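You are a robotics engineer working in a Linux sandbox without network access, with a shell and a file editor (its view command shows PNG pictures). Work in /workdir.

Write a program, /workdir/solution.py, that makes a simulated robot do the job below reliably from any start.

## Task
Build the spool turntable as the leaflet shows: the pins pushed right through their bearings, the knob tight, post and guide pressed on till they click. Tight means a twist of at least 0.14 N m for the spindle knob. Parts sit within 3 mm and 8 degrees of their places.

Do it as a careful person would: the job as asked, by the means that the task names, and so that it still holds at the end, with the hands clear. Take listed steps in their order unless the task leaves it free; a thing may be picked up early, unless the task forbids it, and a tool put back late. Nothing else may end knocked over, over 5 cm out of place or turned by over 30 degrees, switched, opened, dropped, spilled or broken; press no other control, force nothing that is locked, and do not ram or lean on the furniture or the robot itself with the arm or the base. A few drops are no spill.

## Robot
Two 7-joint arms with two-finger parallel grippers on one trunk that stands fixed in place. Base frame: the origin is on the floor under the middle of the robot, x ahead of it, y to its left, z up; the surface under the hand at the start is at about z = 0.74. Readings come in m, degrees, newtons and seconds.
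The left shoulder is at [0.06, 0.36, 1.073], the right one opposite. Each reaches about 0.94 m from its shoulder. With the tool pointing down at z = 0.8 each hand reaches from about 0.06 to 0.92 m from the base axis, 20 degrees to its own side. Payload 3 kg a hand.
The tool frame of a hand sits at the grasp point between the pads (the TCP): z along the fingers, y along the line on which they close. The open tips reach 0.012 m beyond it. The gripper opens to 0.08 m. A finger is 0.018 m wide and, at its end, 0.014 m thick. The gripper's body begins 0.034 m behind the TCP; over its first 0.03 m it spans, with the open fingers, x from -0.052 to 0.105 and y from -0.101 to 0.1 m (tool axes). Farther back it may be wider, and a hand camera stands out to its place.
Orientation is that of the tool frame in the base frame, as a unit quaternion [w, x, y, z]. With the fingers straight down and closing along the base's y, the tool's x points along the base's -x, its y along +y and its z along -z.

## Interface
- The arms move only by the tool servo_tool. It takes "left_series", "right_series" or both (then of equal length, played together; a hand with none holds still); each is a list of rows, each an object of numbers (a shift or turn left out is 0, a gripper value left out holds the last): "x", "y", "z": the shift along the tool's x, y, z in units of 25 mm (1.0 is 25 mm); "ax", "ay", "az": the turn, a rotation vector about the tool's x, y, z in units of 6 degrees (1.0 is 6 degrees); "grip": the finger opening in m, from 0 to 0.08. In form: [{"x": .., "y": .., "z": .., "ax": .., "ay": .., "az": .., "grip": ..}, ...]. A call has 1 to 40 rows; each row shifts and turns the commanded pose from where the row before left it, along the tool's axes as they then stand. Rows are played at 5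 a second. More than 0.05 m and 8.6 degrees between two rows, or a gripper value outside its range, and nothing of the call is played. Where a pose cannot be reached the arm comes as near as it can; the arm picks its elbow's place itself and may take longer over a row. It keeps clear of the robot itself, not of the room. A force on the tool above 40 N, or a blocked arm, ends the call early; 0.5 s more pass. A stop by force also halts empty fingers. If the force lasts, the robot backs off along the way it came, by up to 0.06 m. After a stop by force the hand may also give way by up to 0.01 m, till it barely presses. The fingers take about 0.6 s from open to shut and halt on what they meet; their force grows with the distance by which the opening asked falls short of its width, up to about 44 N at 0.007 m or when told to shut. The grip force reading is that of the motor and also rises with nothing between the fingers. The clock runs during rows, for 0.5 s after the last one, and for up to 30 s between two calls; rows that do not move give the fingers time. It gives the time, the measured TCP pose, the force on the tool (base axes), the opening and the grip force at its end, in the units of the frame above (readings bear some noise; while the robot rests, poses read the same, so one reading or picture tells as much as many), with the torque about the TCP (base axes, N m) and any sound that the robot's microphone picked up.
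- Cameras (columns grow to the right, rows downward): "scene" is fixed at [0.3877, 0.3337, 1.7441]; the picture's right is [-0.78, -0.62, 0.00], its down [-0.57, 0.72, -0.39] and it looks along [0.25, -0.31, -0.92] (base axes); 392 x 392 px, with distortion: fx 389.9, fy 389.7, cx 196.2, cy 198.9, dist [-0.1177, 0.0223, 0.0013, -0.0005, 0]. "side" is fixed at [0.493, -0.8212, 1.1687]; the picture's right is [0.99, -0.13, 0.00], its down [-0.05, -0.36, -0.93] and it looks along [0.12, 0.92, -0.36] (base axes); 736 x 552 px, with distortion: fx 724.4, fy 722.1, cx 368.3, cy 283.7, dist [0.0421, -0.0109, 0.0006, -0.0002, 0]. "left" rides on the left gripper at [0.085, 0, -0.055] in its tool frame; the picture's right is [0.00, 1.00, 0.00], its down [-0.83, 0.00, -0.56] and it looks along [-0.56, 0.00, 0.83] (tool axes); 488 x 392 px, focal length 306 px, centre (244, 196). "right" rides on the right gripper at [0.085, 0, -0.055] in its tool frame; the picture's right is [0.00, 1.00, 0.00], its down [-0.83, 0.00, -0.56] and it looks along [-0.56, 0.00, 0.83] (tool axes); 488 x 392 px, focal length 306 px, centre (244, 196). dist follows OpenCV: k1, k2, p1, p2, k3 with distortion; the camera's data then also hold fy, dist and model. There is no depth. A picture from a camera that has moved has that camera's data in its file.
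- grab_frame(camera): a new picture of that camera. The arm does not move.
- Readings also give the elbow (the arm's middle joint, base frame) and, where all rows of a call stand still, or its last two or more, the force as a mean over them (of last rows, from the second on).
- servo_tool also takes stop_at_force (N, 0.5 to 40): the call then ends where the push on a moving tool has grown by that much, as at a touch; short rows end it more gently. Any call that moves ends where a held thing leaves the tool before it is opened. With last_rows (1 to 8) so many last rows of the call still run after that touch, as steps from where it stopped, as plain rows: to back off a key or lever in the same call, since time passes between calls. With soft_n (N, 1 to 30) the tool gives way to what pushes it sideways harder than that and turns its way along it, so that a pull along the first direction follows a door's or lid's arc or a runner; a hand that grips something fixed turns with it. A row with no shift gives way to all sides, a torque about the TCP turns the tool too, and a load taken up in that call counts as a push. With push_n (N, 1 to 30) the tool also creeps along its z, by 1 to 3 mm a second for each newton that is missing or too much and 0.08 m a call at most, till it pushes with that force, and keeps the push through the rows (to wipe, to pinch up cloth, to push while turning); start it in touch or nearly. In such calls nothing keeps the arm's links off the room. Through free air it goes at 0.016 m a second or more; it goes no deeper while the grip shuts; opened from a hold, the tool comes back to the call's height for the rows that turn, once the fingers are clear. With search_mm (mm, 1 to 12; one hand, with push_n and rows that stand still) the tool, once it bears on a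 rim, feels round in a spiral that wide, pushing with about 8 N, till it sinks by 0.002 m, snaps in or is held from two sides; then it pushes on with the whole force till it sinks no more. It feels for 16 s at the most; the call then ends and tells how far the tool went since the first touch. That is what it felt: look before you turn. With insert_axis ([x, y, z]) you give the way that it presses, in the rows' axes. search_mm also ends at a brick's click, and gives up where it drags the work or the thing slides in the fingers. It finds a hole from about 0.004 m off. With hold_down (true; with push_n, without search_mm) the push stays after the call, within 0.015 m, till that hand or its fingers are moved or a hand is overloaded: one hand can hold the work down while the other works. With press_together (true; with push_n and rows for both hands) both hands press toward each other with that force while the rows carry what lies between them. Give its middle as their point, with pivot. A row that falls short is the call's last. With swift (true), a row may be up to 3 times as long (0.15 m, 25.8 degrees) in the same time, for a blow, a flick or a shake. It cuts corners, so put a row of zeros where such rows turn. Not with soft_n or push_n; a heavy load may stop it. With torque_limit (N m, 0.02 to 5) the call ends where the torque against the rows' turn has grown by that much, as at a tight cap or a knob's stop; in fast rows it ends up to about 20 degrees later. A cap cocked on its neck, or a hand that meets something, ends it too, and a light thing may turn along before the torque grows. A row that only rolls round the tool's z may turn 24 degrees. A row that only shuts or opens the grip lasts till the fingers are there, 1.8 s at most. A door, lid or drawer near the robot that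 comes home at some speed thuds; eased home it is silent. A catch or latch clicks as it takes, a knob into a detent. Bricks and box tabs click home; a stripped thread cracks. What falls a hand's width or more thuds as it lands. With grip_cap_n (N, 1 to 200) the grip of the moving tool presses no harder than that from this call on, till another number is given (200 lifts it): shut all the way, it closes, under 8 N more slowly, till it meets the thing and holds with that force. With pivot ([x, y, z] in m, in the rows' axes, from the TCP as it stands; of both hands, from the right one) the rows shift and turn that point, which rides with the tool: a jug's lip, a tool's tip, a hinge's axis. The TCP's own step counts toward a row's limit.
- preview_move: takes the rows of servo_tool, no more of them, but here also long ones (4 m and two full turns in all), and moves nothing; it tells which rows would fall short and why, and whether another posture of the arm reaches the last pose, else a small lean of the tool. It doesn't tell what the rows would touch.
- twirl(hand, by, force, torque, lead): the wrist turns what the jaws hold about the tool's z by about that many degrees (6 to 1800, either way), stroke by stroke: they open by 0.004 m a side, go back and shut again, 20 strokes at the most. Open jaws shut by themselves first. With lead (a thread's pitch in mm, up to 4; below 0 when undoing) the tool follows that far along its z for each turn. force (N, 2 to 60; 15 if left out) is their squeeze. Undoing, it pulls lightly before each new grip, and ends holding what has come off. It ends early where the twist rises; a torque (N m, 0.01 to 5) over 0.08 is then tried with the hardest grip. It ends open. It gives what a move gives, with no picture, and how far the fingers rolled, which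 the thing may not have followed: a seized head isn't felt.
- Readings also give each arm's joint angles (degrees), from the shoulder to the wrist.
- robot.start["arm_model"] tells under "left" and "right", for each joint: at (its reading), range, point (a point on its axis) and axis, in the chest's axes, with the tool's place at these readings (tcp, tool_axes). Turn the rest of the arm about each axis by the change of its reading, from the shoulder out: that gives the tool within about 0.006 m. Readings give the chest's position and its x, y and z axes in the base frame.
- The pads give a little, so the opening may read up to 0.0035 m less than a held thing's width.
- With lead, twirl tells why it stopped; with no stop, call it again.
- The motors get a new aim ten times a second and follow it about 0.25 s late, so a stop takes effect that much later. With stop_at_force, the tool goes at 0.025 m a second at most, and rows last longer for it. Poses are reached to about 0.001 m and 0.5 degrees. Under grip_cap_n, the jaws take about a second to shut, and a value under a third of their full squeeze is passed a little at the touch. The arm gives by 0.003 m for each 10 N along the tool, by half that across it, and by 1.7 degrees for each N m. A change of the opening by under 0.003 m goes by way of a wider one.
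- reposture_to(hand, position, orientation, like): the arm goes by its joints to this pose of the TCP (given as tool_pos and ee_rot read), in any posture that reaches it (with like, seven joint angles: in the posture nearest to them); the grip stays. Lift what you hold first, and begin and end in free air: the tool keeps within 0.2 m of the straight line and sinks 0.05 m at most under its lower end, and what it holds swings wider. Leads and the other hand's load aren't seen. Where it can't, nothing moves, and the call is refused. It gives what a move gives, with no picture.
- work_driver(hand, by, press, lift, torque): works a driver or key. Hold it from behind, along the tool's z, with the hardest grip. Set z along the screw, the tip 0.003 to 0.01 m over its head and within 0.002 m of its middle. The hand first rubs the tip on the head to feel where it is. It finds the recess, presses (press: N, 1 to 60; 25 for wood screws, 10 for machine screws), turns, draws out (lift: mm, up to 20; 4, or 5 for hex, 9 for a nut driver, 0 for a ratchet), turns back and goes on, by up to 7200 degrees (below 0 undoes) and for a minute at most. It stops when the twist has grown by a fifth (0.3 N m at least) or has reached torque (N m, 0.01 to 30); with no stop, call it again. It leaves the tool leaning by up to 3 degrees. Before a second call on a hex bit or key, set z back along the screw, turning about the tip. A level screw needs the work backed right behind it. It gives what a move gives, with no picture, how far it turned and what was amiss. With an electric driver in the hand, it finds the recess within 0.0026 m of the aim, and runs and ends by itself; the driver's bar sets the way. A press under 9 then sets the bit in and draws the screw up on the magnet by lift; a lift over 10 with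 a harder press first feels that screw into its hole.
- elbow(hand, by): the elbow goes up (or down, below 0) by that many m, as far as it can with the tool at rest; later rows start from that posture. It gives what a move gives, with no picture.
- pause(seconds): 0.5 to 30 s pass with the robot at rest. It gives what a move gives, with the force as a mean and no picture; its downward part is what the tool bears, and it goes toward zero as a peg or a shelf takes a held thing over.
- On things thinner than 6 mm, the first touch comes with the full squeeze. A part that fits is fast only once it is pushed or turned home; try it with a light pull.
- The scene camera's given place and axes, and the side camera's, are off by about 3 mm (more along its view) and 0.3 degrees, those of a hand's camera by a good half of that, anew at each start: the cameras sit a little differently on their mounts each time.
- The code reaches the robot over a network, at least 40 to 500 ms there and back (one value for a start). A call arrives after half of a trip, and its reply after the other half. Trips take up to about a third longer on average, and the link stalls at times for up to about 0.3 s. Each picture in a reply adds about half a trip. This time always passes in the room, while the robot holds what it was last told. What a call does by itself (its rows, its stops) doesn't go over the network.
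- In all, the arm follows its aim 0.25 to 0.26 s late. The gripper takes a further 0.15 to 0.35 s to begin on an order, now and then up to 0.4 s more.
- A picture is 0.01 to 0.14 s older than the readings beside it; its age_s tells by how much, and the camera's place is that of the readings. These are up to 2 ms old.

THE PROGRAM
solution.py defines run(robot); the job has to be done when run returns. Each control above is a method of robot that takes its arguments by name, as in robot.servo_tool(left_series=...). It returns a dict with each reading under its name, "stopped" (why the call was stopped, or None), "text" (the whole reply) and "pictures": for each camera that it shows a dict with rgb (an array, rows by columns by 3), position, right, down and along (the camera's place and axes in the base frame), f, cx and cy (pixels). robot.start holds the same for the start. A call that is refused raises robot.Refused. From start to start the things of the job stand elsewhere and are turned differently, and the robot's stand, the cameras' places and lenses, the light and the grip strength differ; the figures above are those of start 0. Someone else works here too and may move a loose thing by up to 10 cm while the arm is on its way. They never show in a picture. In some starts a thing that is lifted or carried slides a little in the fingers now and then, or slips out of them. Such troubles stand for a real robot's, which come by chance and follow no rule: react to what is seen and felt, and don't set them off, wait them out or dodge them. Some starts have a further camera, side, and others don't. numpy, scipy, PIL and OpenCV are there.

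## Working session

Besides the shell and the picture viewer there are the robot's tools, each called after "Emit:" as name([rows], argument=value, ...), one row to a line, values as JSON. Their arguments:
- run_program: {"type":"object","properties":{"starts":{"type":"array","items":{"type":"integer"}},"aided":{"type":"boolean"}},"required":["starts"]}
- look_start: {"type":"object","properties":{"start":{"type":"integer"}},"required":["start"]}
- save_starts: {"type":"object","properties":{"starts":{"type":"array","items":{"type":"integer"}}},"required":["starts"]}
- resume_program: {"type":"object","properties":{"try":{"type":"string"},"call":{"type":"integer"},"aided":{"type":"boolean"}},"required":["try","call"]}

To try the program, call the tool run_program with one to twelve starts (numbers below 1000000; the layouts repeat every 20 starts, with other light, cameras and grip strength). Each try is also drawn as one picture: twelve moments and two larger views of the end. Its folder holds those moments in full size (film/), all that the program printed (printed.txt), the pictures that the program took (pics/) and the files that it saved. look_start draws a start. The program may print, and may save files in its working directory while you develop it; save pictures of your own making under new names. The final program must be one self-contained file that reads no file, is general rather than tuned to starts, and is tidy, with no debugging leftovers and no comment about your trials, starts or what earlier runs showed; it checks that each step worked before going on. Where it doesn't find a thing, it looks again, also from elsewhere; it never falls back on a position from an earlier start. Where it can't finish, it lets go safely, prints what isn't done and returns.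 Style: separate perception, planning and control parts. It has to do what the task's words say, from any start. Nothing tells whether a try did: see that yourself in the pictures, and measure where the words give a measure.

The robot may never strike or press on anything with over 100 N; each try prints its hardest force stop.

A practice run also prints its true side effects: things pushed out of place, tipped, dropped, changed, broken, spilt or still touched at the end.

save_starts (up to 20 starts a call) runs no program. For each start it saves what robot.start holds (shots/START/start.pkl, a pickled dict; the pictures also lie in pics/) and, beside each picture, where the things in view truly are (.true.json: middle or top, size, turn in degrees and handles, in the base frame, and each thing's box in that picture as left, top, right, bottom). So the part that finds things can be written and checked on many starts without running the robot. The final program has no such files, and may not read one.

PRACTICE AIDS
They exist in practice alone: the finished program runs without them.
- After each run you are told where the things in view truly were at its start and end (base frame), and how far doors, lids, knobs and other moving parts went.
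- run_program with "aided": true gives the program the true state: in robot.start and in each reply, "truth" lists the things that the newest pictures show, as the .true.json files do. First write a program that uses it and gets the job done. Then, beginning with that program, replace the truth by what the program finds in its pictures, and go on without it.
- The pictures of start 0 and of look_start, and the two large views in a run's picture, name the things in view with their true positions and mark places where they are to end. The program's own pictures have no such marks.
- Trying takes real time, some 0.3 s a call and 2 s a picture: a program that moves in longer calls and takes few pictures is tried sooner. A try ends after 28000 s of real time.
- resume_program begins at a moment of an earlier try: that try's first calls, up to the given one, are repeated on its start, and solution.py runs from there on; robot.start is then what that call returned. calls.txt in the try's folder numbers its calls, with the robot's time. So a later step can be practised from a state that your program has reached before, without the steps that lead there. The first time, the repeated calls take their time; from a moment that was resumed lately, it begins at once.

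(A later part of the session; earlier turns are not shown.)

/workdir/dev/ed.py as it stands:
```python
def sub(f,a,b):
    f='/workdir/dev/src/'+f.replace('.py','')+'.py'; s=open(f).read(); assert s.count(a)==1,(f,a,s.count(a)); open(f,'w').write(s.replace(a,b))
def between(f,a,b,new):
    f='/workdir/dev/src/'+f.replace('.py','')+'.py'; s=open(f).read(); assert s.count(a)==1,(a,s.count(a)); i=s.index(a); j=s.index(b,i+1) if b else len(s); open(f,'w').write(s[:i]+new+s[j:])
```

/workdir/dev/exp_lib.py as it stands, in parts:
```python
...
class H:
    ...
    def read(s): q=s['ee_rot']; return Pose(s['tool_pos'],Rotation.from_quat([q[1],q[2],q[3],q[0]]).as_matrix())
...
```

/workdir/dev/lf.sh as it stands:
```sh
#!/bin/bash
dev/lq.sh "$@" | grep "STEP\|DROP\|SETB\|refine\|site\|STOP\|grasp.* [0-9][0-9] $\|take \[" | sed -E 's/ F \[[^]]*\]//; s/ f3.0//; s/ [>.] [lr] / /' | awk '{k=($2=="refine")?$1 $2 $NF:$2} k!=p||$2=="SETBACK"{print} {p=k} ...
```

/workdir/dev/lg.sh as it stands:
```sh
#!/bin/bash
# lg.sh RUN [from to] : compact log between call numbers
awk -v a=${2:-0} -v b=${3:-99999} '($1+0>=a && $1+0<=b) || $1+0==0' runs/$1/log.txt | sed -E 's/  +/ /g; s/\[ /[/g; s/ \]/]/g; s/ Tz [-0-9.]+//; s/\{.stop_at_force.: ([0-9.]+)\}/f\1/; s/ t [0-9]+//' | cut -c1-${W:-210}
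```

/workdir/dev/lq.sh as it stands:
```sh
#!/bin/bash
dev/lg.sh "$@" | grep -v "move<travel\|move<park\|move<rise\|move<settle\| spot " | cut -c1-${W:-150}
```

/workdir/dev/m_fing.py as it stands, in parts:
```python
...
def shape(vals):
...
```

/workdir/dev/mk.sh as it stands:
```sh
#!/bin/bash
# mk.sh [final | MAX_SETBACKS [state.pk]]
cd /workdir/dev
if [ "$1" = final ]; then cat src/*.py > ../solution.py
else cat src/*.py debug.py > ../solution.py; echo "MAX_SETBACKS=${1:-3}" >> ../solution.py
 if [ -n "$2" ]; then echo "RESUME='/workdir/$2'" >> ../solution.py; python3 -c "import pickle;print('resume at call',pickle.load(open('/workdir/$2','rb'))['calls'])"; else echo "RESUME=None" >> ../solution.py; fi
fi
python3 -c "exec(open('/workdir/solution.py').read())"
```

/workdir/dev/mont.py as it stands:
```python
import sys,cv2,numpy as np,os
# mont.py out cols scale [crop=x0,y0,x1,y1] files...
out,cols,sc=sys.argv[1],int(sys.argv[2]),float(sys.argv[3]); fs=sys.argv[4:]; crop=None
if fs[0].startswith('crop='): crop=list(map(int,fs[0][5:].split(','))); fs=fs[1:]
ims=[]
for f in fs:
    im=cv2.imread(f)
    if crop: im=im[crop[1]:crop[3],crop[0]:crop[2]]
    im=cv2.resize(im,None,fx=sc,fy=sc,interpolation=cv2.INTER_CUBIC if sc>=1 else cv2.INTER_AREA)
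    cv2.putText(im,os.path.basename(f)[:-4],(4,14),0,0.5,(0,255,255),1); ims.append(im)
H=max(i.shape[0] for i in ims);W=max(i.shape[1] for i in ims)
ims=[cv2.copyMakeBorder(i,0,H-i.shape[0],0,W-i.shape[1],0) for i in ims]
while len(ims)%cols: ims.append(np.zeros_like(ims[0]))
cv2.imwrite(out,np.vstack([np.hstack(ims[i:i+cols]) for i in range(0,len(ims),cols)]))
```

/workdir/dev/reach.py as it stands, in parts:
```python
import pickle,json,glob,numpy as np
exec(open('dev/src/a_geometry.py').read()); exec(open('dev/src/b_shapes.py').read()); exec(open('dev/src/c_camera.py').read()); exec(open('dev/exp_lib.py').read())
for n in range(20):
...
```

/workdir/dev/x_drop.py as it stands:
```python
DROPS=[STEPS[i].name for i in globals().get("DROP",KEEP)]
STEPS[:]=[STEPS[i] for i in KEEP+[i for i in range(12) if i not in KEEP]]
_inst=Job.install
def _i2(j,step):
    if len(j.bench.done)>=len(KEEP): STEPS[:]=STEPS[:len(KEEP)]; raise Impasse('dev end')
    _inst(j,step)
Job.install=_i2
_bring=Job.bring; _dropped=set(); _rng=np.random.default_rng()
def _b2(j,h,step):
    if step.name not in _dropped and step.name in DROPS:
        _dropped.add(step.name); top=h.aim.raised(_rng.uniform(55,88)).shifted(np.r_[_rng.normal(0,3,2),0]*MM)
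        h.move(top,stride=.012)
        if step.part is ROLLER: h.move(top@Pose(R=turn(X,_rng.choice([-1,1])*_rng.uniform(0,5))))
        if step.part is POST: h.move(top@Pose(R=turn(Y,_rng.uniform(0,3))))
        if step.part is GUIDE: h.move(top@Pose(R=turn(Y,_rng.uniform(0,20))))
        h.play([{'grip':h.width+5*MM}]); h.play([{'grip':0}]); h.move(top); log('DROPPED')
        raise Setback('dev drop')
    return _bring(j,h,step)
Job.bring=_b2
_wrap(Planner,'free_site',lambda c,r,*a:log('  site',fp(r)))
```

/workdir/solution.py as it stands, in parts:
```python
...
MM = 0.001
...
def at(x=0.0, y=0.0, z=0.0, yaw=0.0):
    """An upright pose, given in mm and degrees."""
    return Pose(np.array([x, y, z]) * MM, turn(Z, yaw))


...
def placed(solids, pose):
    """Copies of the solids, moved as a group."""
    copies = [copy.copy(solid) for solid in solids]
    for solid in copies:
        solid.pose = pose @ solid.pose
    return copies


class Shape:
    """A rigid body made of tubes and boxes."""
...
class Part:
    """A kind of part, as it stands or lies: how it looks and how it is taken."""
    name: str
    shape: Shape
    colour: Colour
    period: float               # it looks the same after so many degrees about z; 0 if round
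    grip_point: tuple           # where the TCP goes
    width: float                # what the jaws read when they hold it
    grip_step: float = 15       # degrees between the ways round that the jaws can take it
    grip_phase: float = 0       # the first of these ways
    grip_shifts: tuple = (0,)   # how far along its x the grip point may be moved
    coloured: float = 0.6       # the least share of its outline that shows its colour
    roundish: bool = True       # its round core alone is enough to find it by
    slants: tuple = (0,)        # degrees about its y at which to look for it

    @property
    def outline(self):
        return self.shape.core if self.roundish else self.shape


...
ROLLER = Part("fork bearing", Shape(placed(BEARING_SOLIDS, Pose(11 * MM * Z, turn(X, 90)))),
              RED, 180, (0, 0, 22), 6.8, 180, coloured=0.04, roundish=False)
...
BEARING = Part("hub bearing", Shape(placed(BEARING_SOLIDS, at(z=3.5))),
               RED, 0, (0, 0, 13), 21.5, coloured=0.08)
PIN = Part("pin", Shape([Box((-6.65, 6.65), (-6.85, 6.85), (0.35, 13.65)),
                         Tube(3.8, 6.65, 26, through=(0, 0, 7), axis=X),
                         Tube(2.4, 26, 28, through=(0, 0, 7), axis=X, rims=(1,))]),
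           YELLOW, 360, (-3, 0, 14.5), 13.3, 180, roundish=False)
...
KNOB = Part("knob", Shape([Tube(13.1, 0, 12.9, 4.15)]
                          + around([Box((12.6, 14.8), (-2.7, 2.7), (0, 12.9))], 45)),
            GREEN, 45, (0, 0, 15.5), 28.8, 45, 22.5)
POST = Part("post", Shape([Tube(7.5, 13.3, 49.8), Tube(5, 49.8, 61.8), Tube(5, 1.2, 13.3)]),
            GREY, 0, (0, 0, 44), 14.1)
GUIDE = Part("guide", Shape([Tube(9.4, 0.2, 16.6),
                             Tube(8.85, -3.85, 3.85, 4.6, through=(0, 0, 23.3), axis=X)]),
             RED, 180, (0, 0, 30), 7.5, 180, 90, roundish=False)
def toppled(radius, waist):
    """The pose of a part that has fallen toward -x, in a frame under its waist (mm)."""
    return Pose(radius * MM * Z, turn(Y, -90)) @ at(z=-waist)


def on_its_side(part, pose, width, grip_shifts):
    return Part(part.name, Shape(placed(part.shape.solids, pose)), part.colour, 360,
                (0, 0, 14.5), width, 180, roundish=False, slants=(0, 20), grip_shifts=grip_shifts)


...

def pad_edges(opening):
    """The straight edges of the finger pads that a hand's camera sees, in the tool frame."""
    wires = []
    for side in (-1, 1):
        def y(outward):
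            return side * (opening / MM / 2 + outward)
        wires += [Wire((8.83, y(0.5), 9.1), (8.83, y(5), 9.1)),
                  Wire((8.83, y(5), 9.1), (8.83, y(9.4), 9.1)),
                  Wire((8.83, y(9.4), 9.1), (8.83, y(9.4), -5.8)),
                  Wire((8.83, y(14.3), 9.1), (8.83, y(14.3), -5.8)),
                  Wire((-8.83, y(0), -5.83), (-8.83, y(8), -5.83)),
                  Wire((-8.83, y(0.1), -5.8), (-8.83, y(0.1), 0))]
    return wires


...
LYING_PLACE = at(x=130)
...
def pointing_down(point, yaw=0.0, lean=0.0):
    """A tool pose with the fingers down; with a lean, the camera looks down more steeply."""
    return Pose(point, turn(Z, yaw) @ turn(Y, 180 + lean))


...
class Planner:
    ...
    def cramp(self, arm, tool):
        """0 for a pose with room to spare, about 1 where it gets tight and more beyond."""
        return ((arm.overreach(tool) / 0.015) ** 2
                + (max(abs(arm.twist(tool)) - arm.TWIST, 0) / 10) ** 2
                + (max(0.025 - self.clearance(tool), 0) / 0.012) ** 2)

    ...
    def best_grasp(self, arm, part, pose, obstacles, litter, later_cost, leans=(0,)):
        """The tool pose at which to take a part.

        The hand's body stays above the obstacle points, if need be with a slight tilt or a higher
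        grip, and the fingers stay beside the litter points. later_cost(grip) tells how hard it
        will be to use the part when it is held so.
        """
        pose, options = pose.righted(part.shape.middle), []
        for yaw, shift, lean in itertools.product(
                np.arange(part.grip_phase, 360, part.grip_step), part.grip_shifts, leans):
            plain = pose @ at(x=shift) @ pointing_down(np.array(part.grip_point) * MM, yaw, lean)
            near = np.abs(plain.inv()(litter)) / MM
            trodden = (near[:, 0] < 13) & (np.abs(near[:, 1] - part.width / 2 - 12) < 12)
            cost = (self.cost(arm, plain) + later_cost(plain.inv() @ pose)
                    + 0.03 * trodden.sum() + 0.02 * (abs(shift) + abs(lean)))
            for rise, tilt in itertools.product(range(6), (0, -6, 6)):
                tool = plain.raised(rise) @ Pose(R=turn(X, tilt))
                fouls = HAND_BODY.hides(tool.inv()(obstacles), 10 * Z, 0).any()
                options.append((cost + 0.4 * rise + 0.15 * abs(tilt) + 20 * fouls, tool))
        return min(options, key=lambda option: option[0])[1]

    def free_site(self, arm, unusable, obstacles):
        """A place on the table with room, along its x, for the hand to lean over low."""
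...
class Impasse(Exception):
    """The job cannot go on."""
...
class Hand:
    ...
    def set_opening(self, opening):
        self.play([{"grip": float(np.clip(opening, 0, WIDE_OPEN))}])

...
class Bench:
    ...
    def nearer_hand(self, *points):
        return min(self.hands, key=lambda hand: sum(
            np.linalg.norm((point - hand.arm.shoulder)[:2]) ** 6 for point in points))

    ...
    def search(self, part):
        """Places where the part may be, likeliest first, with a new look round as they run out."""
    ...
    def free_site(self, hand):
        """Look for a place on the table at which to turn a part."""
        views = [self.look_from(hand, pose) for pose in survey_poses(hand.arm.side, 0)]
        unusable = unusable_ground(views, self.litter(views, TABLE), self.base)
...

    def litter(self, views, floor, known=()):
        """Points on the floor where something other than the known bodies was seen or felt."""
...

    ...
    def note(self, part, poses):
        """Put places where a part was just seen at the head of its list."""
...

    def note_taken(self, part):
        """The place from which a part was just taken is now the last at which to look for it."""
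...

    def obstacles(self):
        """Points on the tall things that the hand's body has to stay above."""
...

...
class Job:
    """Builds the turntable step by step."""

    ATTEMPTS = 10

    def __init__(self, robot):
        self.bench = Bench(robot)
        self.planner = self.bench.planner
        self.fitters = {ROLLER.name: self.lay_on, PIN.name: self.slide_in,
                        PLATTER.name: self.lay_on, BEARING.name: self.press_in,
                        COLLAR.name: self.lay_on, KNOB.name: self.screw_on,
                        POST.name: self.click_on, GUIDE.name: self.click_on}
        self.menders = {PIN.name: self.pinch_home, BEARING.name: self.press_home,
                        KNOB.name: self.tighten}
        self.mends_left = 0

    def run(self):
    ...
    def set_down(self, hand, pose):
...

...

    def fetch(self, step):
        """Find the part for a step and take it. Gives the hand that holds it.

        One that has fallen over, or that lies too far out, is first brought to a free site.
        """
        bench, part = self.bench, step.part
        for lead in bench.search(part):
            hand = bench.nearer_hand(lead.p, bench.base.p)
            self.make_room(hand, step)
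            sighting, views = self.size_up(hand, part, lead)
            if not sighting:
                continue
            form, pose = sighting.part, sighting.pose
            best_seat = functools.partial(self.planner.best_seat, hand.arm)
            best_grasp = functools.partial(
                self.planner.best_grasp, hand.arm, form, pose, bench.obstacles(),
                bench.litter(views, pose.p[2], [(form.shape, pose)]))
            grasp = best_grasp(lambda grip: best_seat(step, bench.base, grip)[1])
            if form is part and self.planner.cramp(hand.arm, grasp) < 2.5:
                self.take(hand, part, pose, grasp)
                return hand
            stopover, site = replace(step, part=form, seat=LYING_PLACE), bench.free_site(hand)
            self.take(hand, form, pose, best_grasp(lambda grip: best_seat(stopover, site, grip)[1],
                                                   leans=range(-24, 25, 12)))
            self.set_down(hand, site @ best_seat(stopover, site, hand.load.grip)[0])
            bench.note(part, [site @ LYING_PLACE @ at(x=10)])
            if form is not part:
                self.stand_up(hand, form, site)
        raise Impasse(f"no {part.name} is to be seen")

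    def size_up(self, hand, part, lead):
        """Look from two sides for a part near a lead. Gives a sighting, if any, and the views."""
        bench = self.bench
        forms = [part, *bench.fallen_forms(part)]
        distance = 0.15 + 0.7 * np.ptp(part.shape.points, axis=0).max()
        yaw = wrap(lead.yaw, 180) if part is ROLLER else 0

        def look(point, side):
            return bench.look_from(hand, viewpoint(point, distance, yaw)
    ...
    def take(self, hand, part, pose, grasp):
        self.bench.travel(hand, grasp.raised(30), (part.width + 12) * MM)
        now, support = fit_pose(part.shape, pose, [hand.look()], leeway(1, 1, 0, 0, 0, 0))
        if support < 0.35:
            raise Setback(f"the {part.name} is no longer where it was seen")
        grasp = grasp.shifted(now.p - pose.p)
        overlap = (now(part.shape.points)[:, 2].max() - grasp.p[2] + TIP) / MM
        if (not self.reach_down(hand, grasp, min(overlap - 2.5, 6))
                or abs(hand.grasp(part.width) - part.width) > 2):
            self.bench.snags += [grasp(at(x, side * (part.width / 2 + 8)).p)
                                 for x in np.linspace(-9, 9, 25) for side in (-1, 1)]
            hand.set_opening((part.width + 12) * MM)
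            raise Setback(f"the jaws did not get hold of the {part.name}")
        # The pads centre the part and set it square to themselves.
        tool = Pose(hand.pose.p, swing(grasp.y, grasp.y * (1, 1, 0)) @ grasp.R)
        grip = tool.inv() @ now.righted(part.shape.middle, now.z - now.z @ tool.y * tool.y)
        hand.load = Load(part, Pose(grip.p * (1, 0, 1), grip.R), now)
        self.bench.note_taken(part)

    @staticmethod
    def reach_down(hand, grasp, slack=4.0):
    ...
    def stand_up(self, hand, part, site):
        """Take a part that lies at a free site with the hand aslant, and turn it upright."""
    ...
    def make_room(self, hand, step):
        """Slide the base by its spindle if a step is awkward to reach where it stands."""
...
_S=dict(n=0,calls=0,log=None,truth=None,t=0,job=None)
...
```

Emit:
run_program(starts=[2,5,6,10,12,14], aided=true)

```text
start 2: the program ran to its end; ended at 525 s after 255 calls; force stops 0; side effects: none; picture: runs/036_start2/film.png
truly, at the start (base frame, m): turntable base middle [0.6, 0.124, 0.772], turned -92.0 degrees; ball bearing middle [0.655, 0.501, 0.757], turned -6.0 degrees; axle pin middle [0.565, 0.51, 0.753], turned 174.0 degrees; ball bearing middle [0.649, 0.446, 0.757], turned -6.0 degrees; axle pin middle [0.56, 0.456, 0.753], turned 174.0 degrees; ball bearing middle [0.644, 0.391, 0.757], turned -6.0 degrees; axle pin middle [0.554, 0.401, 0.753], turned 174.0 degrees; spool platter middle [0.618, -0.118, 0.756], turned -87.0 degrees; ball bearing middle [0.583, 0.338, 0.749], turned 84.0 degrees; spool collar middle [0.586, -0.405, 0.747], turned -50.0 degrees; spindle knob middle [0.459, -0.063, 0.746], turned -69.0 degrees; guide post middle [0.636, 0.307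, 0.777], turned -96.0 degrees; filament guide middle [0.492, 0.181, 0.756], turned -132.0 degrees; platter tray middle [0.62, -0.163, 0.746], turned -87.0 degrees; bearing tray middle [0.586, 0.407, 0.748], turned -96.0 degrees; turntable leaflet middle [0.929, 0.174, 0.873], turned -75.0 degrees
truly, at the end (base frame, m): turntable base middle [0.602, 0.123, 0.772], turned -91.0 degrees; ball bearing middle [0.659, 0.494, 0.757], turned 171.0 degrees; axle pin middle [0.567, 0.506, 0.753], turned 173.0 degrees; ball bearing middle [0.652, 0.439, 0.757], turned 173.0 degrees; axle pin middle [0.56, 0.452, 0.753], turned 173.0 degrees; ball bearing middle [0.648, 0.126, 0.761], turned 59.0 degrees; axle pin middle [0.653, 0.123, 0.762], turned 60.0 degrees; spool platter middle [0.618, -0.118, 0.756], turned -87.0 degrees; ball bearing middle [0.582, 0.334, 0.749], turned 83.0 degrees; spool collar middle [0.586, -0.405, 0.747], turned -50.0 degrees; spindle knob middle [0.459, -0.063, 0.746], turned -69.0 degrees; guide post middle [0.601, 0.031, 0.78], turned -134.0 degrees; filament guide middle [0.601, 0.031, 0.815], turned 89.0 degrees; printed pulley middle [0.498, -0.58, 0.753], turned -90.0 degrees; printed cube middle [0.498, -0.67, 0.757], turned -82.0 degrees; cable clip packet middle [0.598, -0.575, 0.753], turned -86.0 degrees
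post clicked into its socket: dev drop.
guide clicked onto the post: dev drop.
Stopped: dev end.
The turntable is built.

start 5: the program ran to its end; ended at 1118 s after 478 calls; force stops 0; side effects: none; picture: runs/036_start5/film.png
truly, at the start (base frame, m): turntable base middle [0.609, 0.021, 0.772], turned 168.0 degrees; ball bearing middle [0.656, 0.4, 0.757], turned 0.0 degrees; axle pin middle [0.566, 0.4, 0.753], turned -180.0 degrees; ball bearing middle [0.656, 0.345, 0.757], turned 0.0 degrees; axle pin middle [0.566, 0.345, 0.753], turned -180.0 degrees; ball bearing middle [0.656, 0.29, 0.757], turned 0.0 degrees; axle pin middle [0.566, 0.29, 0.753], turned -180.0 degrees; spool platter middle [0.612, -0.221, 0.756], turned -95.0 degrees; ball bearing middle [0.61, 0.25, 0.749], turned -90.0 degrees; spool collar middle [0.679, -0.451, 0.747], turned 80.0 degrees; spindle knob middle [0.564, -0.327, 0.752], turned -89.0 degrees; guide post middle [0.658, 0.205, 0.777], turned -90.0 degrees; filament guide middle [0.428, 0.067, 0.756], turned -16.0 degrees; bearing tray middle [0.598, 0.3, 0.748], turned -90.0 degrees; platter tray middle [0.608, -0.266, 0.746], turned -95.0 degrees
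truly, at the end (base frame, m): turntable base middle [0.606, 0.02, 0.772], turned 168.0 degrees; ball bearing middle [0.6, -0.025, 0.761], turned -42.0 degrees; axle pin middle [0.596, -0.03, 0.762], turned -42.0 degrees; ball bearing middle [0.65, 0.348, 0.757], turned 2.0 degrees; axle pin middle [0.561, 0.346, 0.753], turned -179.0 degrees; ball bearing middle [0.651, 0.293, 0.757], turned 2.0 degrees; axle pin middle [0.561, 0.291, 0.753], turned -179.0 degrees; spool platter middle [0.612, -0.221, 0.756], turned -95.0 degrees; ball bearing middle [0.605, 0.252, 0.749], turned -88.0 degrees; spool collar middle [0.679, -0.451, 0.747], turned 80.0 degrees; spindle knob middle [0.564, -0.327, 0.752], turned -89.0 degrees; guide post middle [0.517, 0.039, 0.78], turned 79.0 degrees; filament guide middle [0.474, 0.177, 0.749], turned 10.0 degrees; printed pulley middle [0.498, -0.68, 0.753], turned -90.0 degrees; printed cube middle [0.498, -0.77, 0.757], turned -82.0 degrees; green wiping cloth middle [0.556, 0.732, 0.763], its own corners [[0.516, 0.837, 0.742], [0.521, 0.75, 0.741], [0.62, 0.653, 0.741], [0.528, 0.778, 0.764]], 18% lying open
post clicked into its socket: dev drop.
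post clicked into its socket: the post is no longer where it was seen.
guide clicked onto the post: dev drop.
guide clicked onto the post: the jaws did not get hold of the guide.
guide clicked onto the post: the jaws did not get hold of the guide.
guide clicked onto the post: the jaws did not get hold of the guide.
guide clicked onto the post: the jaws did not get hold of the guide.
guide clicked onto the post: the jaws did not get hold of the guide.
guide clicked onto the post: the jaws did not get hold of the guide.
guide clicked onto the post: the jaws did not get hold of the guide.
guide clicked onto the post: the jaws did not get hold of the guide.
guide clicked onto the post: the jaws did not get hold of the guide.
Stopped: guide clicked onto the post failed 10 times.
Not done: guide clicked onto the post, bearing 2 in its fork, bearing 3 in its fork, pin 2 through its bearing, pin 3 through its bearing, platter on the spindle, bearing in the hub, collar over the hub, knob tight on the spindle.

start 6: the program ran to its end; ended at 1020 s after 333 calls; force stops 0; side effects: none; picture: runs/036_start6/film.png
truly, at the start (base frame, m): turntable base middle [0.385, -0.006, 0.772], turned 93.0 degrees; ball bearing middle [0.499, 0.405, 0.757], turned 2.0 degrees; axle pin middle [0.409, 0.402, 0.753], turned -178.0 degrees; ball bearing middle [0.501, 0.35, 0.757], turned 2.0 degrees; axle pin middle [0.411, 0.347, 0.753], turned -178.0 degrees; ball bearing middle [0.503, 0.295, 0.757], turned 2.0 degrees; axle pin middle [0.413, 0.292, 0.753], turned -178.0 degrees; spool platter middle [0.448, -0.235, 0.756], turned -90.0 degrees; ball bearing middle [0.442, 0.227, 0.749], turned -165.0 degrees; spool collar middle [0.38, -0.451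, 0.747], turned 140.0 degrees; spindle knob middle [0.49, -0.362, 0.752], turned -155.0 degrees; guide post middle [0.507, 0.21, 0.777], turned -88.0 degrees; filament guide middle [0.427, 0.171, 0.762], turned 16.0 degrees; turntable leaflet middle [0.731, -0.049, 0.873], turned -83.0 degrees; bearing tray middle [0.444, 0.303, 0.748], turned -88.0 degrees; platter tray middle [0.448, -0.28, 0.746], turned -90.0 degrees
truly, at the end (base frame, m): turntable base middle [0.383, -0.005, 0.772], turned 93.0 degrees; ball bearing middle [0.495, 0.421, 0.757], turned 3.0 degrees; axle pin middle [0.406, 0.412, 0.753], turned -178.0 degrees; ball bearing middle [0.498, 0.366, 0.757], turned 3.0 degrees; axle pin middle [0.409, 0.357, 0.753], turned -178.0 degrees; ball bearing middle [0.338, -0.011, 0.761], turned 63.0 degrees; axle pin middle [0.332, -0.008, 0.762], turned -104.0 degrees; spool platter middle [0.448, -0.235, 0.756], turned -90.0 degrees; ball bearing middle [0.441, 0.241, 0.749], turned -163.0 degrees; spool collar middle [0.38, -0.451, 0.747], turned 140.0 degrees; spindle knob middle [0.49, -0.362, 0.752], turned -155.0 degrees; guide post middle [0.508, 0.189, 0.753], turned 88.0 degrees; filament guide middle [0.429, 0.185, 0.762], turned 17.0 degrees; printed pulley middle [0.348, -0.68, 0.753], turned -90.0 degrees; cable clip packet middle [0.448, -0.675, 0.753], turned -86.0 degrees; green wiping cloth middle [0.406, 0.732, 0.763], its own corners [[0.366, 0.837, 0.742], [0.371, 0.749, 0.741], [0.47, 0.653, 0.741], [0.378, 0.778, 0.764]], 18% lying open
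post clicked into its socket: dev drop.
post clicked into its socket: the jaws did not get hold of the post.
post clicked into its socket: the jaws did not get hold of the post.
post clicked into its socket: the jaws did not get hold of the post.
post clicked into its socket: the jaws did not get hold of the post.
post clicked into its socket: the jaws did not get hold of the post.
post clicked into its socket: the jaws did not get hold of the post.
post clicked into its socket: the jaws did not get hold of the post.
post clicked into its socket: the jaws did not get hold of the post.
post clicked into its socket: the jaws did not get hold of the post.
Stopped: post clicked into its socket failed 10 times.
Not done: post clicked into its socket, guide clicked onto the post, bearing 2 in its fork, bearing 3 in its fork, pin 2 through its bearing, pin 3 through its bearing, platter on the spindle, bearing in the hub, collar over the hub, knob tight on the spindle.

start 10: the program ran to its end; ended at 799 s after 300 calls; force stops 0; side effects: none; picture: runs/036_start10/film.png
truly, at the start (base frame, m): turntable base middle [0.697, -0.007, 0.772], turned -91.0 degrees; ball bearing middle [0.699, 0.394, 0.757], turned 2.0 degrees; axle pin middle [0.609, 0.391, 0.753], turned -178.0 degrees; ball bearing middle [0.701, 0.339, 0.757], turned 2.0 degrees; axle pin middle [0.611, 0.336, 0.753], turned -178.0 degrees; ball bearing middle [0.704, 0.284, 0.757], turned 2.0 degrees; axle pin middle [0.614, 0.281, 0.753], turned -178.0 degrees; spool platter middle [0.626, -0.244, 0.756], turned -85.0 degrees; ball bearing middle [0.652, 0.223, 0.749], turned 44.0 degrees; spool collar middle [0.807, -0.367, 0.747], turned -5.0 degrees; spindle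 knob middle [0.52, -0.088, 0.746], turned -119.0 degrees; guide post middle [0.709, 0.2, 0.777], turned -88.0 degrees; filament guide middle [0.554, 0.035, 0.756], turned -31.0 degrees; platter tray middle [0.63, -0.289, 0.746], turned -85.0 degrees; bearing tray middle [0.645, 0.292, 0.748], turned -88.0 degrees
truly, at the end (base frame, m): turntable base middle [0.663, 0.026, 0.772], turned -89.0 degrees; ball bearing middle [0.7, 0.393, 0.757], turned 2.0 degrees; axle pin middle [0.714, 0.027, 0.762], turned -120.0 degrees; ball bearing middle [0.702, 0.337, 0.757], turned 2.0 degrees; axle pin middle [0.612, 0.334, 0.753], turned -178.0 degrees; ball bearing middle [0.708, 0.03, 0.761], turned 61.0 degrees; axle pin middle [0.614, 0.279, 0.753], turned -178.0 degrees; spool platter middle [0.626, -0.244, 0.756], turned -85.0 degrees; ball bearing middle [0.653, 0.221, 0.749], turned 44.0 degrees; spool collar middle [0.807, -0.367, 0.747], turned -5.0 degrees; spindle knob middle [0.52, -0.088, 0.746], turned -119.0 degrees; guide post middle [0.663, -0.066, 0.78], turned -71.0 degrees; filament guide middle [0.663, -0.066, 0.815], turned -90.0 degrees; printed pulley middle [0.548, -0.68, 0.753], turned -90.0 degrees; printed cube middle [0.548, -0.77, 0.757], turned -82.0 degrees; green wiping cloth middle [0.606, 0.732, 0.763], its own corners [[0.566, 0.837, 0.742], [0.571, 0.75, 0.741], [0.67, 0.653, 0.741], [0.578, 0.778, 0.764]], 18% lying open
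post clicked into its socket: dev drop.
guide clicked onto the post: dev drop.
Stopped: dev end.
The turntable is built.

start 12: the program ran to its end; ended at 910 s after 423 calls; force stops 0; side effects: none; picture: runs/036_start12/film.png
truly, at the start (base frame, m): turntable base middle [0.619, -0.003, 0.772], turned -177.0 degrees; ball bearing middle [0.691, 0.374, 0.757], turned 5.0 degrees; axle pin middle [0.601, 0.366, 0.753], turned -175.0 degrees; ball bearing middle [0.696, 0.319, 0.757], turned 5.0 degrees; axle pin middle [0.606, 0.311, 0.753], turned -175.0 degrees; ball bearing middle [0.701, 0.265, 0.757], turned 5.0 degrees; axle pin middle [0.611, 0.256, 0.753], turned -175.0 degrees; spool platter middle [0.67, -0.23, 0.756], turned -153.0 degrees; ball bearing middle [0.658, 0.221, 0.749], turned -85.0 degrees; spool collar middle [0.582, -0.503, 0.747], turned -8.0 degrees; spindle knob middle [0.499, -0.387, 0.746], turned 2.0 degrees; guide post middle [0.71, 0.18, 0.777], turned -85.0 degrees; filament guide middle [0.569, 0.197, 0.762], turned 47.0 degrees; bearing tray middle [0.641, 0.269, 0.748], turned -85.0 degrees; platter tray middle [0.648, -0.28, 0.746], turned -90.0 degrees
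truly, at the end (base frame, m): turntable base middle [0.619, -0.006, 0.772], turned -177.0 degrees; ball bearing middle [0.691, 0.373, 0.757], turned 5.0 degrees; axle pin middle [0.601, 0.365, 0.753], turned -175.0 degrees; ball bearing middle [0.696, 0.318, 0.757], turned 5.0 degrees; axle pin middle [0.622, -0.057, 0.762], turned -27.0 degrees; ball bearing middle [0.625, -0.051, 0.761], turned 153.0 degrees; axle pin middle [0.611, 0.255, 0.753], turned -175.0 degrees; spool platter middle [0.67, -0.23, 0.756], turned -153.0 degrees; ball bearing middle [0.658, 0.22, 0.749], turned -85.0 degrees; spool collar middle [0.582, -0.503, 0.747], turned -8.0 degrees; spindle knob middle [0.499, -0.387, 0.746], turned 2.0 degrees; guide post middle [0.527, -0.011, 0.78], turned -157.0 degrees; filament guide middle [0.527, -0.011, 0.815], turned -177.0 degrees; printed pulley middle [0.548, -0.68, 0.753], turned -90.0 degrees; printed cube middle [0.548, -0.77, 0.757], turned -82.0 degrees; cable clip packet middle [0.648, -0.675, 0.753], turned -86.0 degrees
post clicked into its socket: dev drop.
post clicked into its socket: the post is no longer where it was seen.
post clicked into its socket: the post is no longer where it was seen.
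post clicked into its socket: the post is no longer where it was seen.
guide clicked onto the post: dev drop.
Stopped: dev end.
The turntable is built.

start 14: the program ran to its end; ended at 1553 s after 579 calls; force stops 0; side effects: none; picture: runs/036_start14/film.png
truly, at the start (base frame, m): turntable base middle [0.624, 0.047, 0.772], turned 180.0 degrees; ball bearing middle [0.59, 0.395, 0.757], turned -5.0 degrees; axle pin middle [0.5, 0.403, 0.753], turned 175.0 degrees; ball bearing middle [0.585, 0.34, 0.757], turned -5.0 degrees; axle pin middle [0.495, 0.348, 0.753], turned 175.0 degrees; ball bearing middle [0.58, 0.285, 0.757], turned -5.0 degrees; axle pin middle [0.49, 0.293, 0.753], turned 175.0 degrees; spool platter middle [0.526, -0.196, 0.756], turned -179.0 degrees; ball bearing middle [0.53, 0.25, 0.749], turned -95.0 degrees; spool collar middle [0.589, -0.365, 0.753], turned -91.0 degrees; spindle knob middle [0.619, -0.47, 0.746], turned -124.0 degrees; guide post middle [0.574, 0.201, 0.777], turned -95.0 degrees; filament guide middle [0.472, 0.172, 0.762], turned 83.0 degrees; platter tray middle [0.538, -0.25, 0.746], turned -103.0 degrees; bearing tray middle [0.523, 0.3, 0.748], turned -95.0 degrees; turntable leaflet middle [0.889, 0.058, 0.873], turned -80.0 degrees
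truly, at the end (base frame, m): turntable base middle [0.623, 0.046, 0.772], turned 180.0 degrees; ball bearing middle [0.595, 0.399, 0.757], turned 174.0 degrees; axle pin middle [0.623, -0.005, 0.762], turned 150.0 degrees; ball bearing middle [0.587, 0.335, 0.753], turned 81.0 degrees; axle pin middle [0.496, 0.354, 0.753], turned 174.0 degrees; ball bearing middle [0.627, 0.001, 0.761], turned 150.0 degrees; axle pin middle [0.492, 0.304, 0.753], turned 177.0 degrees; spool platter middle [0.526, -0.196, 0.756], turned -179.0 degrees; ball bearing middle [0.53, 0.253, 0.749], turned -96.0 degrees; spool collar middle [0.589, -0.365, 0.753], turned -91.0 degrees; spindle knob middle [0.619, -0.47, 0.746], turned -124.0 degrees; guide post middle [0.531, 0.047, 0.78], turned 108.0 degrees; filament guide middle [0.531, 0.047, 0.815], turned 0.0 degrees; printed pulley middle [0.448, -0.68, 0.753], turned -90.0 degrees; cable clip packet middle [0.548, -0.675, 0.753], turned -86.0 degrees; green wiping cloth middle [0.506, 0.732, 0.763], its own corners [[0.466, 0.837, 0.742], [0.471, 0.75, 0.741], [0.57, 0.653, 0.741], [0.478, 0.778, 0.764]], 18% lying open
post clicked into its socket: dev drop.
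post clicked into its socket: the post is no longer where it was seen.
post clicked into its socket: there was no click.
guide clicked onto the post: dev drop.
guide clicked onto the post: the jaws did not get hold of the guide.
guide clicked onto the post: the jaws did not get hold of the guide.
Stopped: dev end.
The turntable is built.
```

```bash
cd /workdir; for s in 2 5 6 10 12 14; do dev/lq.sh 036_start$s 0 130 | grep -A0 "set_opening<grasp" | sed -n 6p | cut -c1-110; done; dev/lf.sh 036_start6 100 200 | head -24; dev/lq.sh 036_start6 100 330 | grep "plan" | cut -c1-80; n=$(grep DROPPED runs/036_start5/log.txt | tail -1 | cut -d' ' -f1); dev/lf.sh 036_start5 $n $((n+90)) | head -24; python3 dev/mont.py v/a.png 3 1 $(ls runs/036_start6/*take.png | sed -n '4p;10p') $(ls runs/036_start6/*look.png | tail -1) $(ls runs/036_start5/*take.png | tail -8 | head -1) $(ls runs/036_start5/*look.png | tail -2)
```

```text
--
--
--
--
--
--
100 take [507.3 208.9 746.2]|0 d [0.3 0.1 -0.] 0.0 0.75
106 set_opening<grasp 1 [507. 209.7 789.9]|0 w 14.4 20 
111 DROPPED
111 SETBACK dev drop
120 refine post [508.2 169.8 746.5]|-178 0.61 FALLEN 
128 site [590. 480. 740.]|0
130 take [509.6 170.1 746.5]|-178 d [1.5 0.3 -0.] 0.0 0.83
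135 set_opening<grasp 1 [530.3 171. 761.2]|-178 w 17.0 20 
136 SETBACK the jaws did not get hold of the post
143 refine post [508.5 168.1 750.2]|173 0.39 FALLEN 7
151 site [590. 480. 740.]|0
153 take [508. 172.3 747.2]|2 d [0.1 0.7 -0.] 0.0 0.75
159 set_opening<grasp 1 [529.3 172.4 761.]|2 w 16.5 20 
160 SETBACK the jaws did not get hold of the post
167 refine post [509. 173.4 746.1]|-178 0.58 FALLEN 
167 refine post [509. 174.8 746.3]|2 0.6 FALLEN 11
175 site [590. 480. 740.]|0
177 take [509.4 175.1 746.3]|-178 d [0.4 0.3 -0.] 0.0 0.81
182 set_opening<grasp 1 [509.3 173.5 760.9]|-178 w 17.0 20 
183 SETBACK the jaws did not get hold of the post
190 refine post [508.5 175.1 746.4]|-178 0.61 FALLEN 
190 refine post [508.6 175.1 746.4]|2 0.62 FALLEN 
198 site [590. 480. 740.]|0
200 take [508.7 175.1 746.4]|2 d [0.1 0.1 0.] -0.0 0.78
128 grasp plan [529.2 170.5 761.]|-178 lean 12 cramp 0.01
151 grasp plan [528.9 172.3 761.7]|2 lean 0 cramp 0.0
175 grasp plan [509. 173.4 760.6]|-178 lean 12 cramp 0.0
198 grasp plan [529.6 175.9 760.9]|2 lean 0 cramp 0.0
223 grasp plan [507.5 177.1 761.]|2 lean 0 cramp 0.0
248 grasp plan [486.9 177.9 760.7]|-177 lean 0 cramp 0.0
273 grasp plan [529.5 181.9 760.4]|-177 lean 12 cramp 0.0
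298 grasp plan [529. 183.7 761.1]|3 lean 0 cramp 0.0
321 grasp plan [527.9 185.5 762.9]|-5 lean 0 cramp 0.0
254 DROPPED
254 SETBACK dev drop
264 refine guide [477.8 182. 740.5]|105 0.41 FALLEN 
272 site [780. 490. 740.]|-90
274 take [478.3 181.7 740.2]|102 d [0.5 -0.2 -0.] 0.0 0.56
279 probe<reach_down 8 STOP [479. 182.1 757.9]|-78 w 30.5 0 
283 set_opening<grasp 1 [478.1 181.9 758.2]|-79 w 22.6 27 
284 SETBACK the jaws did not get hold of the guide
291 refine guide [473.2 180.5 740.3]|103 0.44 FALLEN 
299 site [780. 490. 740.]|-90
301 take [473.7 180.9 740.3]|103 d [0.5 0.4 -0.] -0.0 0.63
304 probe<reach_down 8 STOP [474. 181.2 764.7]|-77 w 30.6 0 
307 SETBACK the jaws did not get hold of the guide
314 refine guide [473.5 180.2 739.9]|102 0.4 FALLEN 
322 site [780. 490. 740.]|-90
324 take [473.9 180.2 739.8]|101 d [0.3 -0.2 0.] 0.0 0.61
327 probe<reach_down 7 STOP [474.6 180.6 764.9]|-79 w 30.2 0 
330 SETBACK the jaws did not get hold of the guide
337 refine guide [473.2 180.6 740.6]|102 0.47 FALLEN 
```

View /workdir/v/a.png

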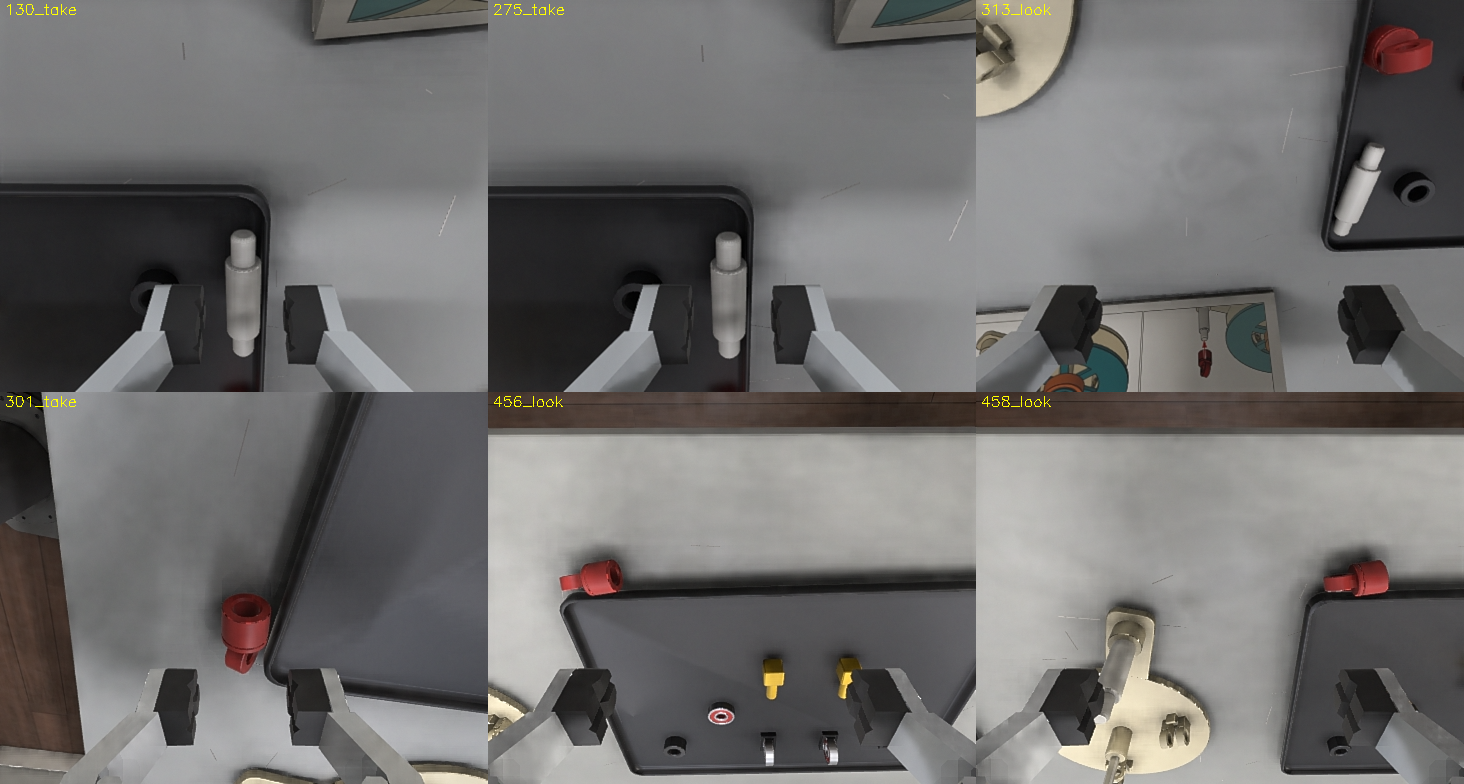

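```bash
cd /workdir; for s in 2 5 6 10 12 14; do grep -B1 "set_opening<release" runs/036_start$s/log.txt | grep "set_opening<grasp" | tail -1 | cut -c1-130; done; python3 - <<'E'
exec(open('dev/ed.py').read())
sub('b_shapes',"""    grip_shifts: tuple = (0,)   # how far along its x the grip point may be moved
""","")
between('b_shapes',"def on_its_side","def pad_edges",'''def on_its_side(part, pose, width):
    return Part(part.name, Shape(placed(part.shape.solids, pose)), part.colour, 360,
                (0, 0, 14.5), width, 180, roundish=False, slants=(0, 20))


def by_its_ends(part, height):
    """A part that lies along its x, taken so that a rim beside it is not in the way."""
    return replace(part, grip_point=(part.shape.middle[0] / MM, 0, height), grip_phase=90,
                   width=np.ptp(part.shape.points[:, 0]) / MM)


TOPPLED_POST = toppled(7.5, 31.5)
FALLEN = {ROLLER: replace(BEARING, name=ROLLER.name),
          POST: on_its_side(POST, TOPPLED_POST, POST.width),
          GUIDE: on_its_side(GUIDE, toppled(9.4, 12), 18.2)}
WAYS_TO_TAKE = {PIN: [PIN, by_its_ends(PIN, 16)],
                FALLEN[POST]: [by_its_ends(FALLEN[POST], 19.5), FALLEN[POST]],
                FALLEN[GUIDE]: [FALLEN[GUIDE], by_its_ends(FALLEN[GUIDE], 18)]}


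''')
sub('e_plan',"""        for yaw, shift, lean in itertools.product(
                np.arange(part.grip_phase, 360, part.grip_step), part.grip_shifts, leans):
            plain = pose @ at(x=shift) @ pointing_down(np.array(part.grip_point) * MM, yaw, lean)
""","""        for yaw, lean in itertools.product(np.arange(part.grip_phase, 360, part.grip_step), leans):
            plain = pose @ pointing_down(np.array(part.grip_point) * MM, yaw, lean)
""")
sub('e_plan',"0.02 * (abs(shift) + abs(lean))","0.05 * abs(lean)")
between('g_job',"    def fetch(","    def size_up(",'''    def fetch(self, step):
        """Find the part for a step and take it. Gives the hand that holds it.

        One that cannot be taken as it is needed, because it has fallen over, lies too far out
        or lies against something, is first brought to a free site.
        """
        bench, part = self.bench, step.part
        for lead in bench.search(part):
            hand = bench.nearer_hand(lead.p, bench.base.p)
            self.make_room(hand, step)
            sighting, views = self.size_up(hand, part, lead)
            if not sighting:
                continue
            form, pose = sighting.part, sighting.pose
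            ways = WAYS_TO_TAKE.get(form, [form])
            way = ways[self.misses % len(ways)]
            best_seat = functools.partial(self.planner.best_seat, hand.arm)
            best_grasp = functools.partial(
                self.planner.best_grasp, hand.arm, way, pose, bench.obstacles(),
                bench.litter(views, pose.p[2], [(form.shape, pose)]))
            grasp = best_grasp(lambda grip: best_seat(step, bench.base, grip)[1])
            if way is part and self.planner.cramp(hand.arm, grasp) < 2.5:
                self.take(hand, part, pose, grasp)
                return hand
            stopover, site = replace(step, part=form, seat=LYING_PLACE), bench.free_site(hand)
            self.take(hand, way, pose, best_grasp(lambda grip: best_seat(stopover, site, grip)[1],
                                                  leans=range(-24, 25, 12)))
            self.set_down(hand, site @ best_seat(stopover, site, hand.load.grip)[0])
            bench.note(part, [site @ LYING_PLACE @ at(x=10)])
            if form is not part:
                self.stand_up(hand, form, site)
        raise Impasse(f"no {part.name} is to be seen")

''')
sub('g_job',"""            hand.set_opening((part.width + 12) * MM)
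""","""            self.misses += 1
            hand.set_opening((part.width + 12) * MM)
""")
sub('g_job',"""        self.bench.note_taken(part)
""","""        self.bench.note_taken(part)
        self.misses = 0
""")
sub('g_job',"""                        KNOB.name: self.tighten}
        self.mends_left = 0
""","""                        KNOB.name: self.tighten}
        self.mends_left = self.misses = 0
""")
sub('g_job',"ATTEMPTS = 10","ATTEMPTS = 12")
E
grep -n "STEP\|DROPPED" runs/036_start5/log.txt runs/036_start6/log.txt
cat > dev/x_res.py <<'E'
_r0=_restore
def _restore(b):
    _r0(b); b.troubled=True; _S['calls']=CALL
    for h in b.hands: h.aim=h.pose
    b.leads[LEAD[0]]=[at(*LEAD[1:])]
E
dev/mk.sh 6 runs/036_start6/state2.pk; echo "KEEP=[0,3,10]; DROP=[]; CALL=116; LEAD=('post',507,185,746)" >> solution.py; cat dev/x_drop.py dev/x_res.py >> solution.py; python3 -c "exec(open('/workdir/solution.py').read())"
```

```text
94   . l set_opening<grasp 1   [653.9 122.2 772. ]|58 F [-1.3  0.1  0.1] Tz -0.06 w 34.3 41 t 193 
93   . l set_opening<grasp 1   [597.7 -32.  773.1]|-42 F [0.5 0.4 0.1] Tz -0.05 w 34.4 30 t 192 
90   . l set_opening<grasp 1   [333.5  -6.8 773.5]|-117 F [ 1.4 -0.7  1.3] Tz -0.06 w 34.7 20 t 204 
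105   . l set_opening<grasp 1   [714.2  26.6 773.8]|60 F [0.2 0.2 0.6] Tz -0.06 w 34.3 32 t 296 
97   . l set_opening<grasp 1   [619.6 -55.2 774.6]|-27 F [ 0.5  1.3 -0.7] Tz -0.04 w 34.4 37 t 195 
93   . l set_opening<grasp 1   [624.7  -4.1 773.2]|-30 F [ 1.2  0.9 -0.1] Tz -0.04 w 34.4 24 t 231 
runs/036_start5/log.txt:28:26 STEP bearing 1 in its fork
runs/036_start5/log.txt:66:55 STEP pin 1 through its bearing
runs/036_start5/log.txt:119:97 STEP post clicked into its socket
runs/036_start5/log.txt:142:114 DROPPED
runs/036_start5/log.txt:302:236 STEP guide clicked onto the post
runs/036_start5/log.txt:328:254 DROPPED
runs/036_start6/log.txt:28:26 STEP bearing 1 in its fork
runs/036_start6/log.txt:62:51 STEP pin 1 through its bearing
runs/036_start6/log.txt:116:94 STEP post clicked into its socket
runs/036_start6/log.txt:139:111 DROPPED
resume at call 94
```

Emit:
resume_program(try="036_start6", call=116, aided=true)

```text
start 6: the program ran to its end; ended at 439 s after 78 calls; force stops 0; side effects: none; picture: runs/037_start6/film.png
truly, at the start (base frame, m): turntable base middle [0.385, -0.006, 0.772], turned 93.0 degrees; ball bearing middle [0.499, 0.405, 0.757], turned 2.0 degrees; axle pin middle [0.409, 0.402, 0.753], turned -178.0 degrees; ball bearing middle [0.501, 0.35, 0.757], turned 2.0 degrees; axle pin middle [0.411, 0.347, 0.753], turned -178.0 degrees; ball bearing middle [0.503, 0.295, 0.757], turned 2.0 degrees; axle pin middle [0.413, 0.292, 0.753], turned -178.0 degrees; spool platter middle [0.448, -0.235, 0.756], turned -90.0 degrees; ball bearing middle [0.442, 0.227, 0.749], turned -165.0 degrees; spool collar middle [0.38, -0.451, 0.747], turned 140.0 degrees; spindle knob middle [0.49, -0.362, 0.752], turned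 -155.0 degrees; guide post middle [0.507, 0.21, 0.777], turned -88.0 degrees; filament guide middle [0.427, 0.171, 0.762], turned 16.0 degrees; turntable leaflet middle [0.731, -0.049, 0.873], turned -83.0 degrees; bearing tray middle [0.444, 0.303, 0.748], turned -88.0 degrees; platter tray middle [0.448, -0.28, 0.746], turned -90.0 degrees
truly, at the end (base frame, m): turntable base middle [0.383, -0.005, 0.772], turned 93.0 degrees; ball bearing middle [0.5, 0.403, 0.757], turned 2.0 degrees; axle pin middle [0.41, 0.401, 0.753], turned -178.0 degrees; ball bearing middle [0.501, 0.348, 0.757], turned 2.0 degrees; axle pin middle [0.411, 0.346, 0.753], turned -178.0 degrees; ball bearing middle [0.338, -0.011, 0.761], turned 63.0 degrees; axle pin middle [0.332, -0.008, 0.762], turned -109.0 degrees; spool platter middle [0.448, -0.235, 0.756], turned -90.0 degrees; ball bearing middle [0.441, 0.226, 0.749], turned -165.0 degrees; spool collar middle [0.38, -0.451, 0.747], turned 140.0 degrees; spindle knob middle [0.49, -0.362, 0.752], turned -155.0 degrees; guide post middle [0.378, 0.087, 0.78], turned -28.0 degrees; filament guide middle [0.426, 0.169, 0.762], turned 15.0 degrees; printed pulley middle [0.348, -0.68, 0.753], turned -90.0 degrees; cable clip packet middle [0.448, -0.675, 0.753], turned -86.0 degrees; green wiping cloth middle [0.406, 0.732, 0.763], its own corners [[0.366, 0.837, 0.742], [0.371, 0.749, 0.741], [0.47, 0.653, 0.741], [0.378, 0.778, 0.764]], 18% lying open
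Stopped: dev end.
The turntable is built.
```

```bash
cd /workdir; dev/mk.sh 6 runs/036_start5/state3.pk; echo "KEEP=[0,3,10,11,1,4]; DROP=[]; CALL=258; LEAD=('guide',478,182,740)" >> solution.py; cat dev/x_drop.py dev/x_res.py >> solution.py; cat >> solution.py <<'E'
_f0=Job.fetch
def _f1(j,step):
    if step.part is PIN: j.misses=1
    return _f0(j,step)
Job.fetch=_f1
E
python3 -c "exec(open('/workdir/solution.py').read())"
```

```text
resume at call 236
```

Emit:
resume_program(try="036_start5", call=258, aided=true)

```text
start 5: the program ran to its end; ended at 991 s after 166 calls; force stops 0; side effects: tt left is still touched; picture: runs/038_start5/film.png
truly, at the start (base frame, m): turntable base middle [0.609, 0.021, 0.772], turned 168.0 degrees; ball bearing middle [0.656, 0.4, 0.757], turned 0.0 degrees; axle pin middle [0.566, 0.4, 0.753], turned -180.0 degrees; ball bearing middle [0.656, 0.345, 0.757], turned 0.0 degrees; axle pin middle [0.566, 0.345, 0.753], turned -180.0 degrees; ball bearing middle [0.656, 0.29, 0.757], turned 0.0 degrees; axle pin middle [0.566, 0.29, 0.753], turned -180.0 degrees; spool platter middle [0.612, -0.221, 0.756], turned -95.0 degrees; ball bearing middle [0.61, 0.25, 0.749], turned -90.0 degrees; spool collar middle [0.679, -0.451, 0.747], turned 80.0 degrees; spindle knob middle [0.564, -0.327, 0.752], turned -89.0 degrees; guide post middle [0.658, 0.205, 0.777], turned -90.0 degrees; filament guide middle [0.428, 0.067, 0.756], turned -16.0 degrees; bearing tray middle [0.598, 0.3, 0.748], turned -90.0 degrees; platter tray middle [0.608, -0.266, 0.746], turned -95.0 degrees
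truly, at the end (base frame, m): turntable base middle [0.606, 0.02, 0.772], turned 168.0 degrees; ball bearing middle [0.6, -0.025, 0.761], turned -42.0 degrees; axle pin middle [0.596, -0.03, 0.762], turned -42.0 degrees; ball bearing middle [0.657, 0.345, 0.757], turned 0.0 degrees; axle pin middle [0.567, 0.345, 0.753], turned 179.0 degrees; ball bearing middle [0.657, 0.29, 0.757], turned 0.0 degrees; axle pin middle [0.567, 0.29, 0.753], turned 179.0 degrees; spool platter middle [0.612, -0.221, 0.756], turned -95.0 degrees; ball bearing middle [0.61, 0.25, 0.749], turned -90.0 degrees; spool collar middle [0.679, -0.451, 0.747], turned 80.0 degrees; spindle knob middle [0.564, -0.327, 0.752], turned -89.0 degrees; guide post middle [0.517, 0.039, 0.78], turned 79.0 degrees; filament guide middle [0.479, 0.179, 0.749], turned 13.0 degrees; bearing tray middle [0.598, 0.3, 0.748], turned -90.0 degrees; printed pulley middle [0.498, -0.68, 0.753], turned -90.0 degrees; printed cube middle [0.498, -0.77, 0.757], turned -82.0 degrees
guide clicked onto the post: the jaws did not get hold of the guide.
guide clicked onto the post: the jaws did not get hold of the guide.
guide clicked onto the post: the jaws did not get hold of the guide.
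guide clicked onto the post: the jaws did not get hold of the guide.
guide clicked onto the post: the jaws did not get hold of the guide.
guide clicked onto the post: the jaws did not get hold of the guide.
dev stop
```

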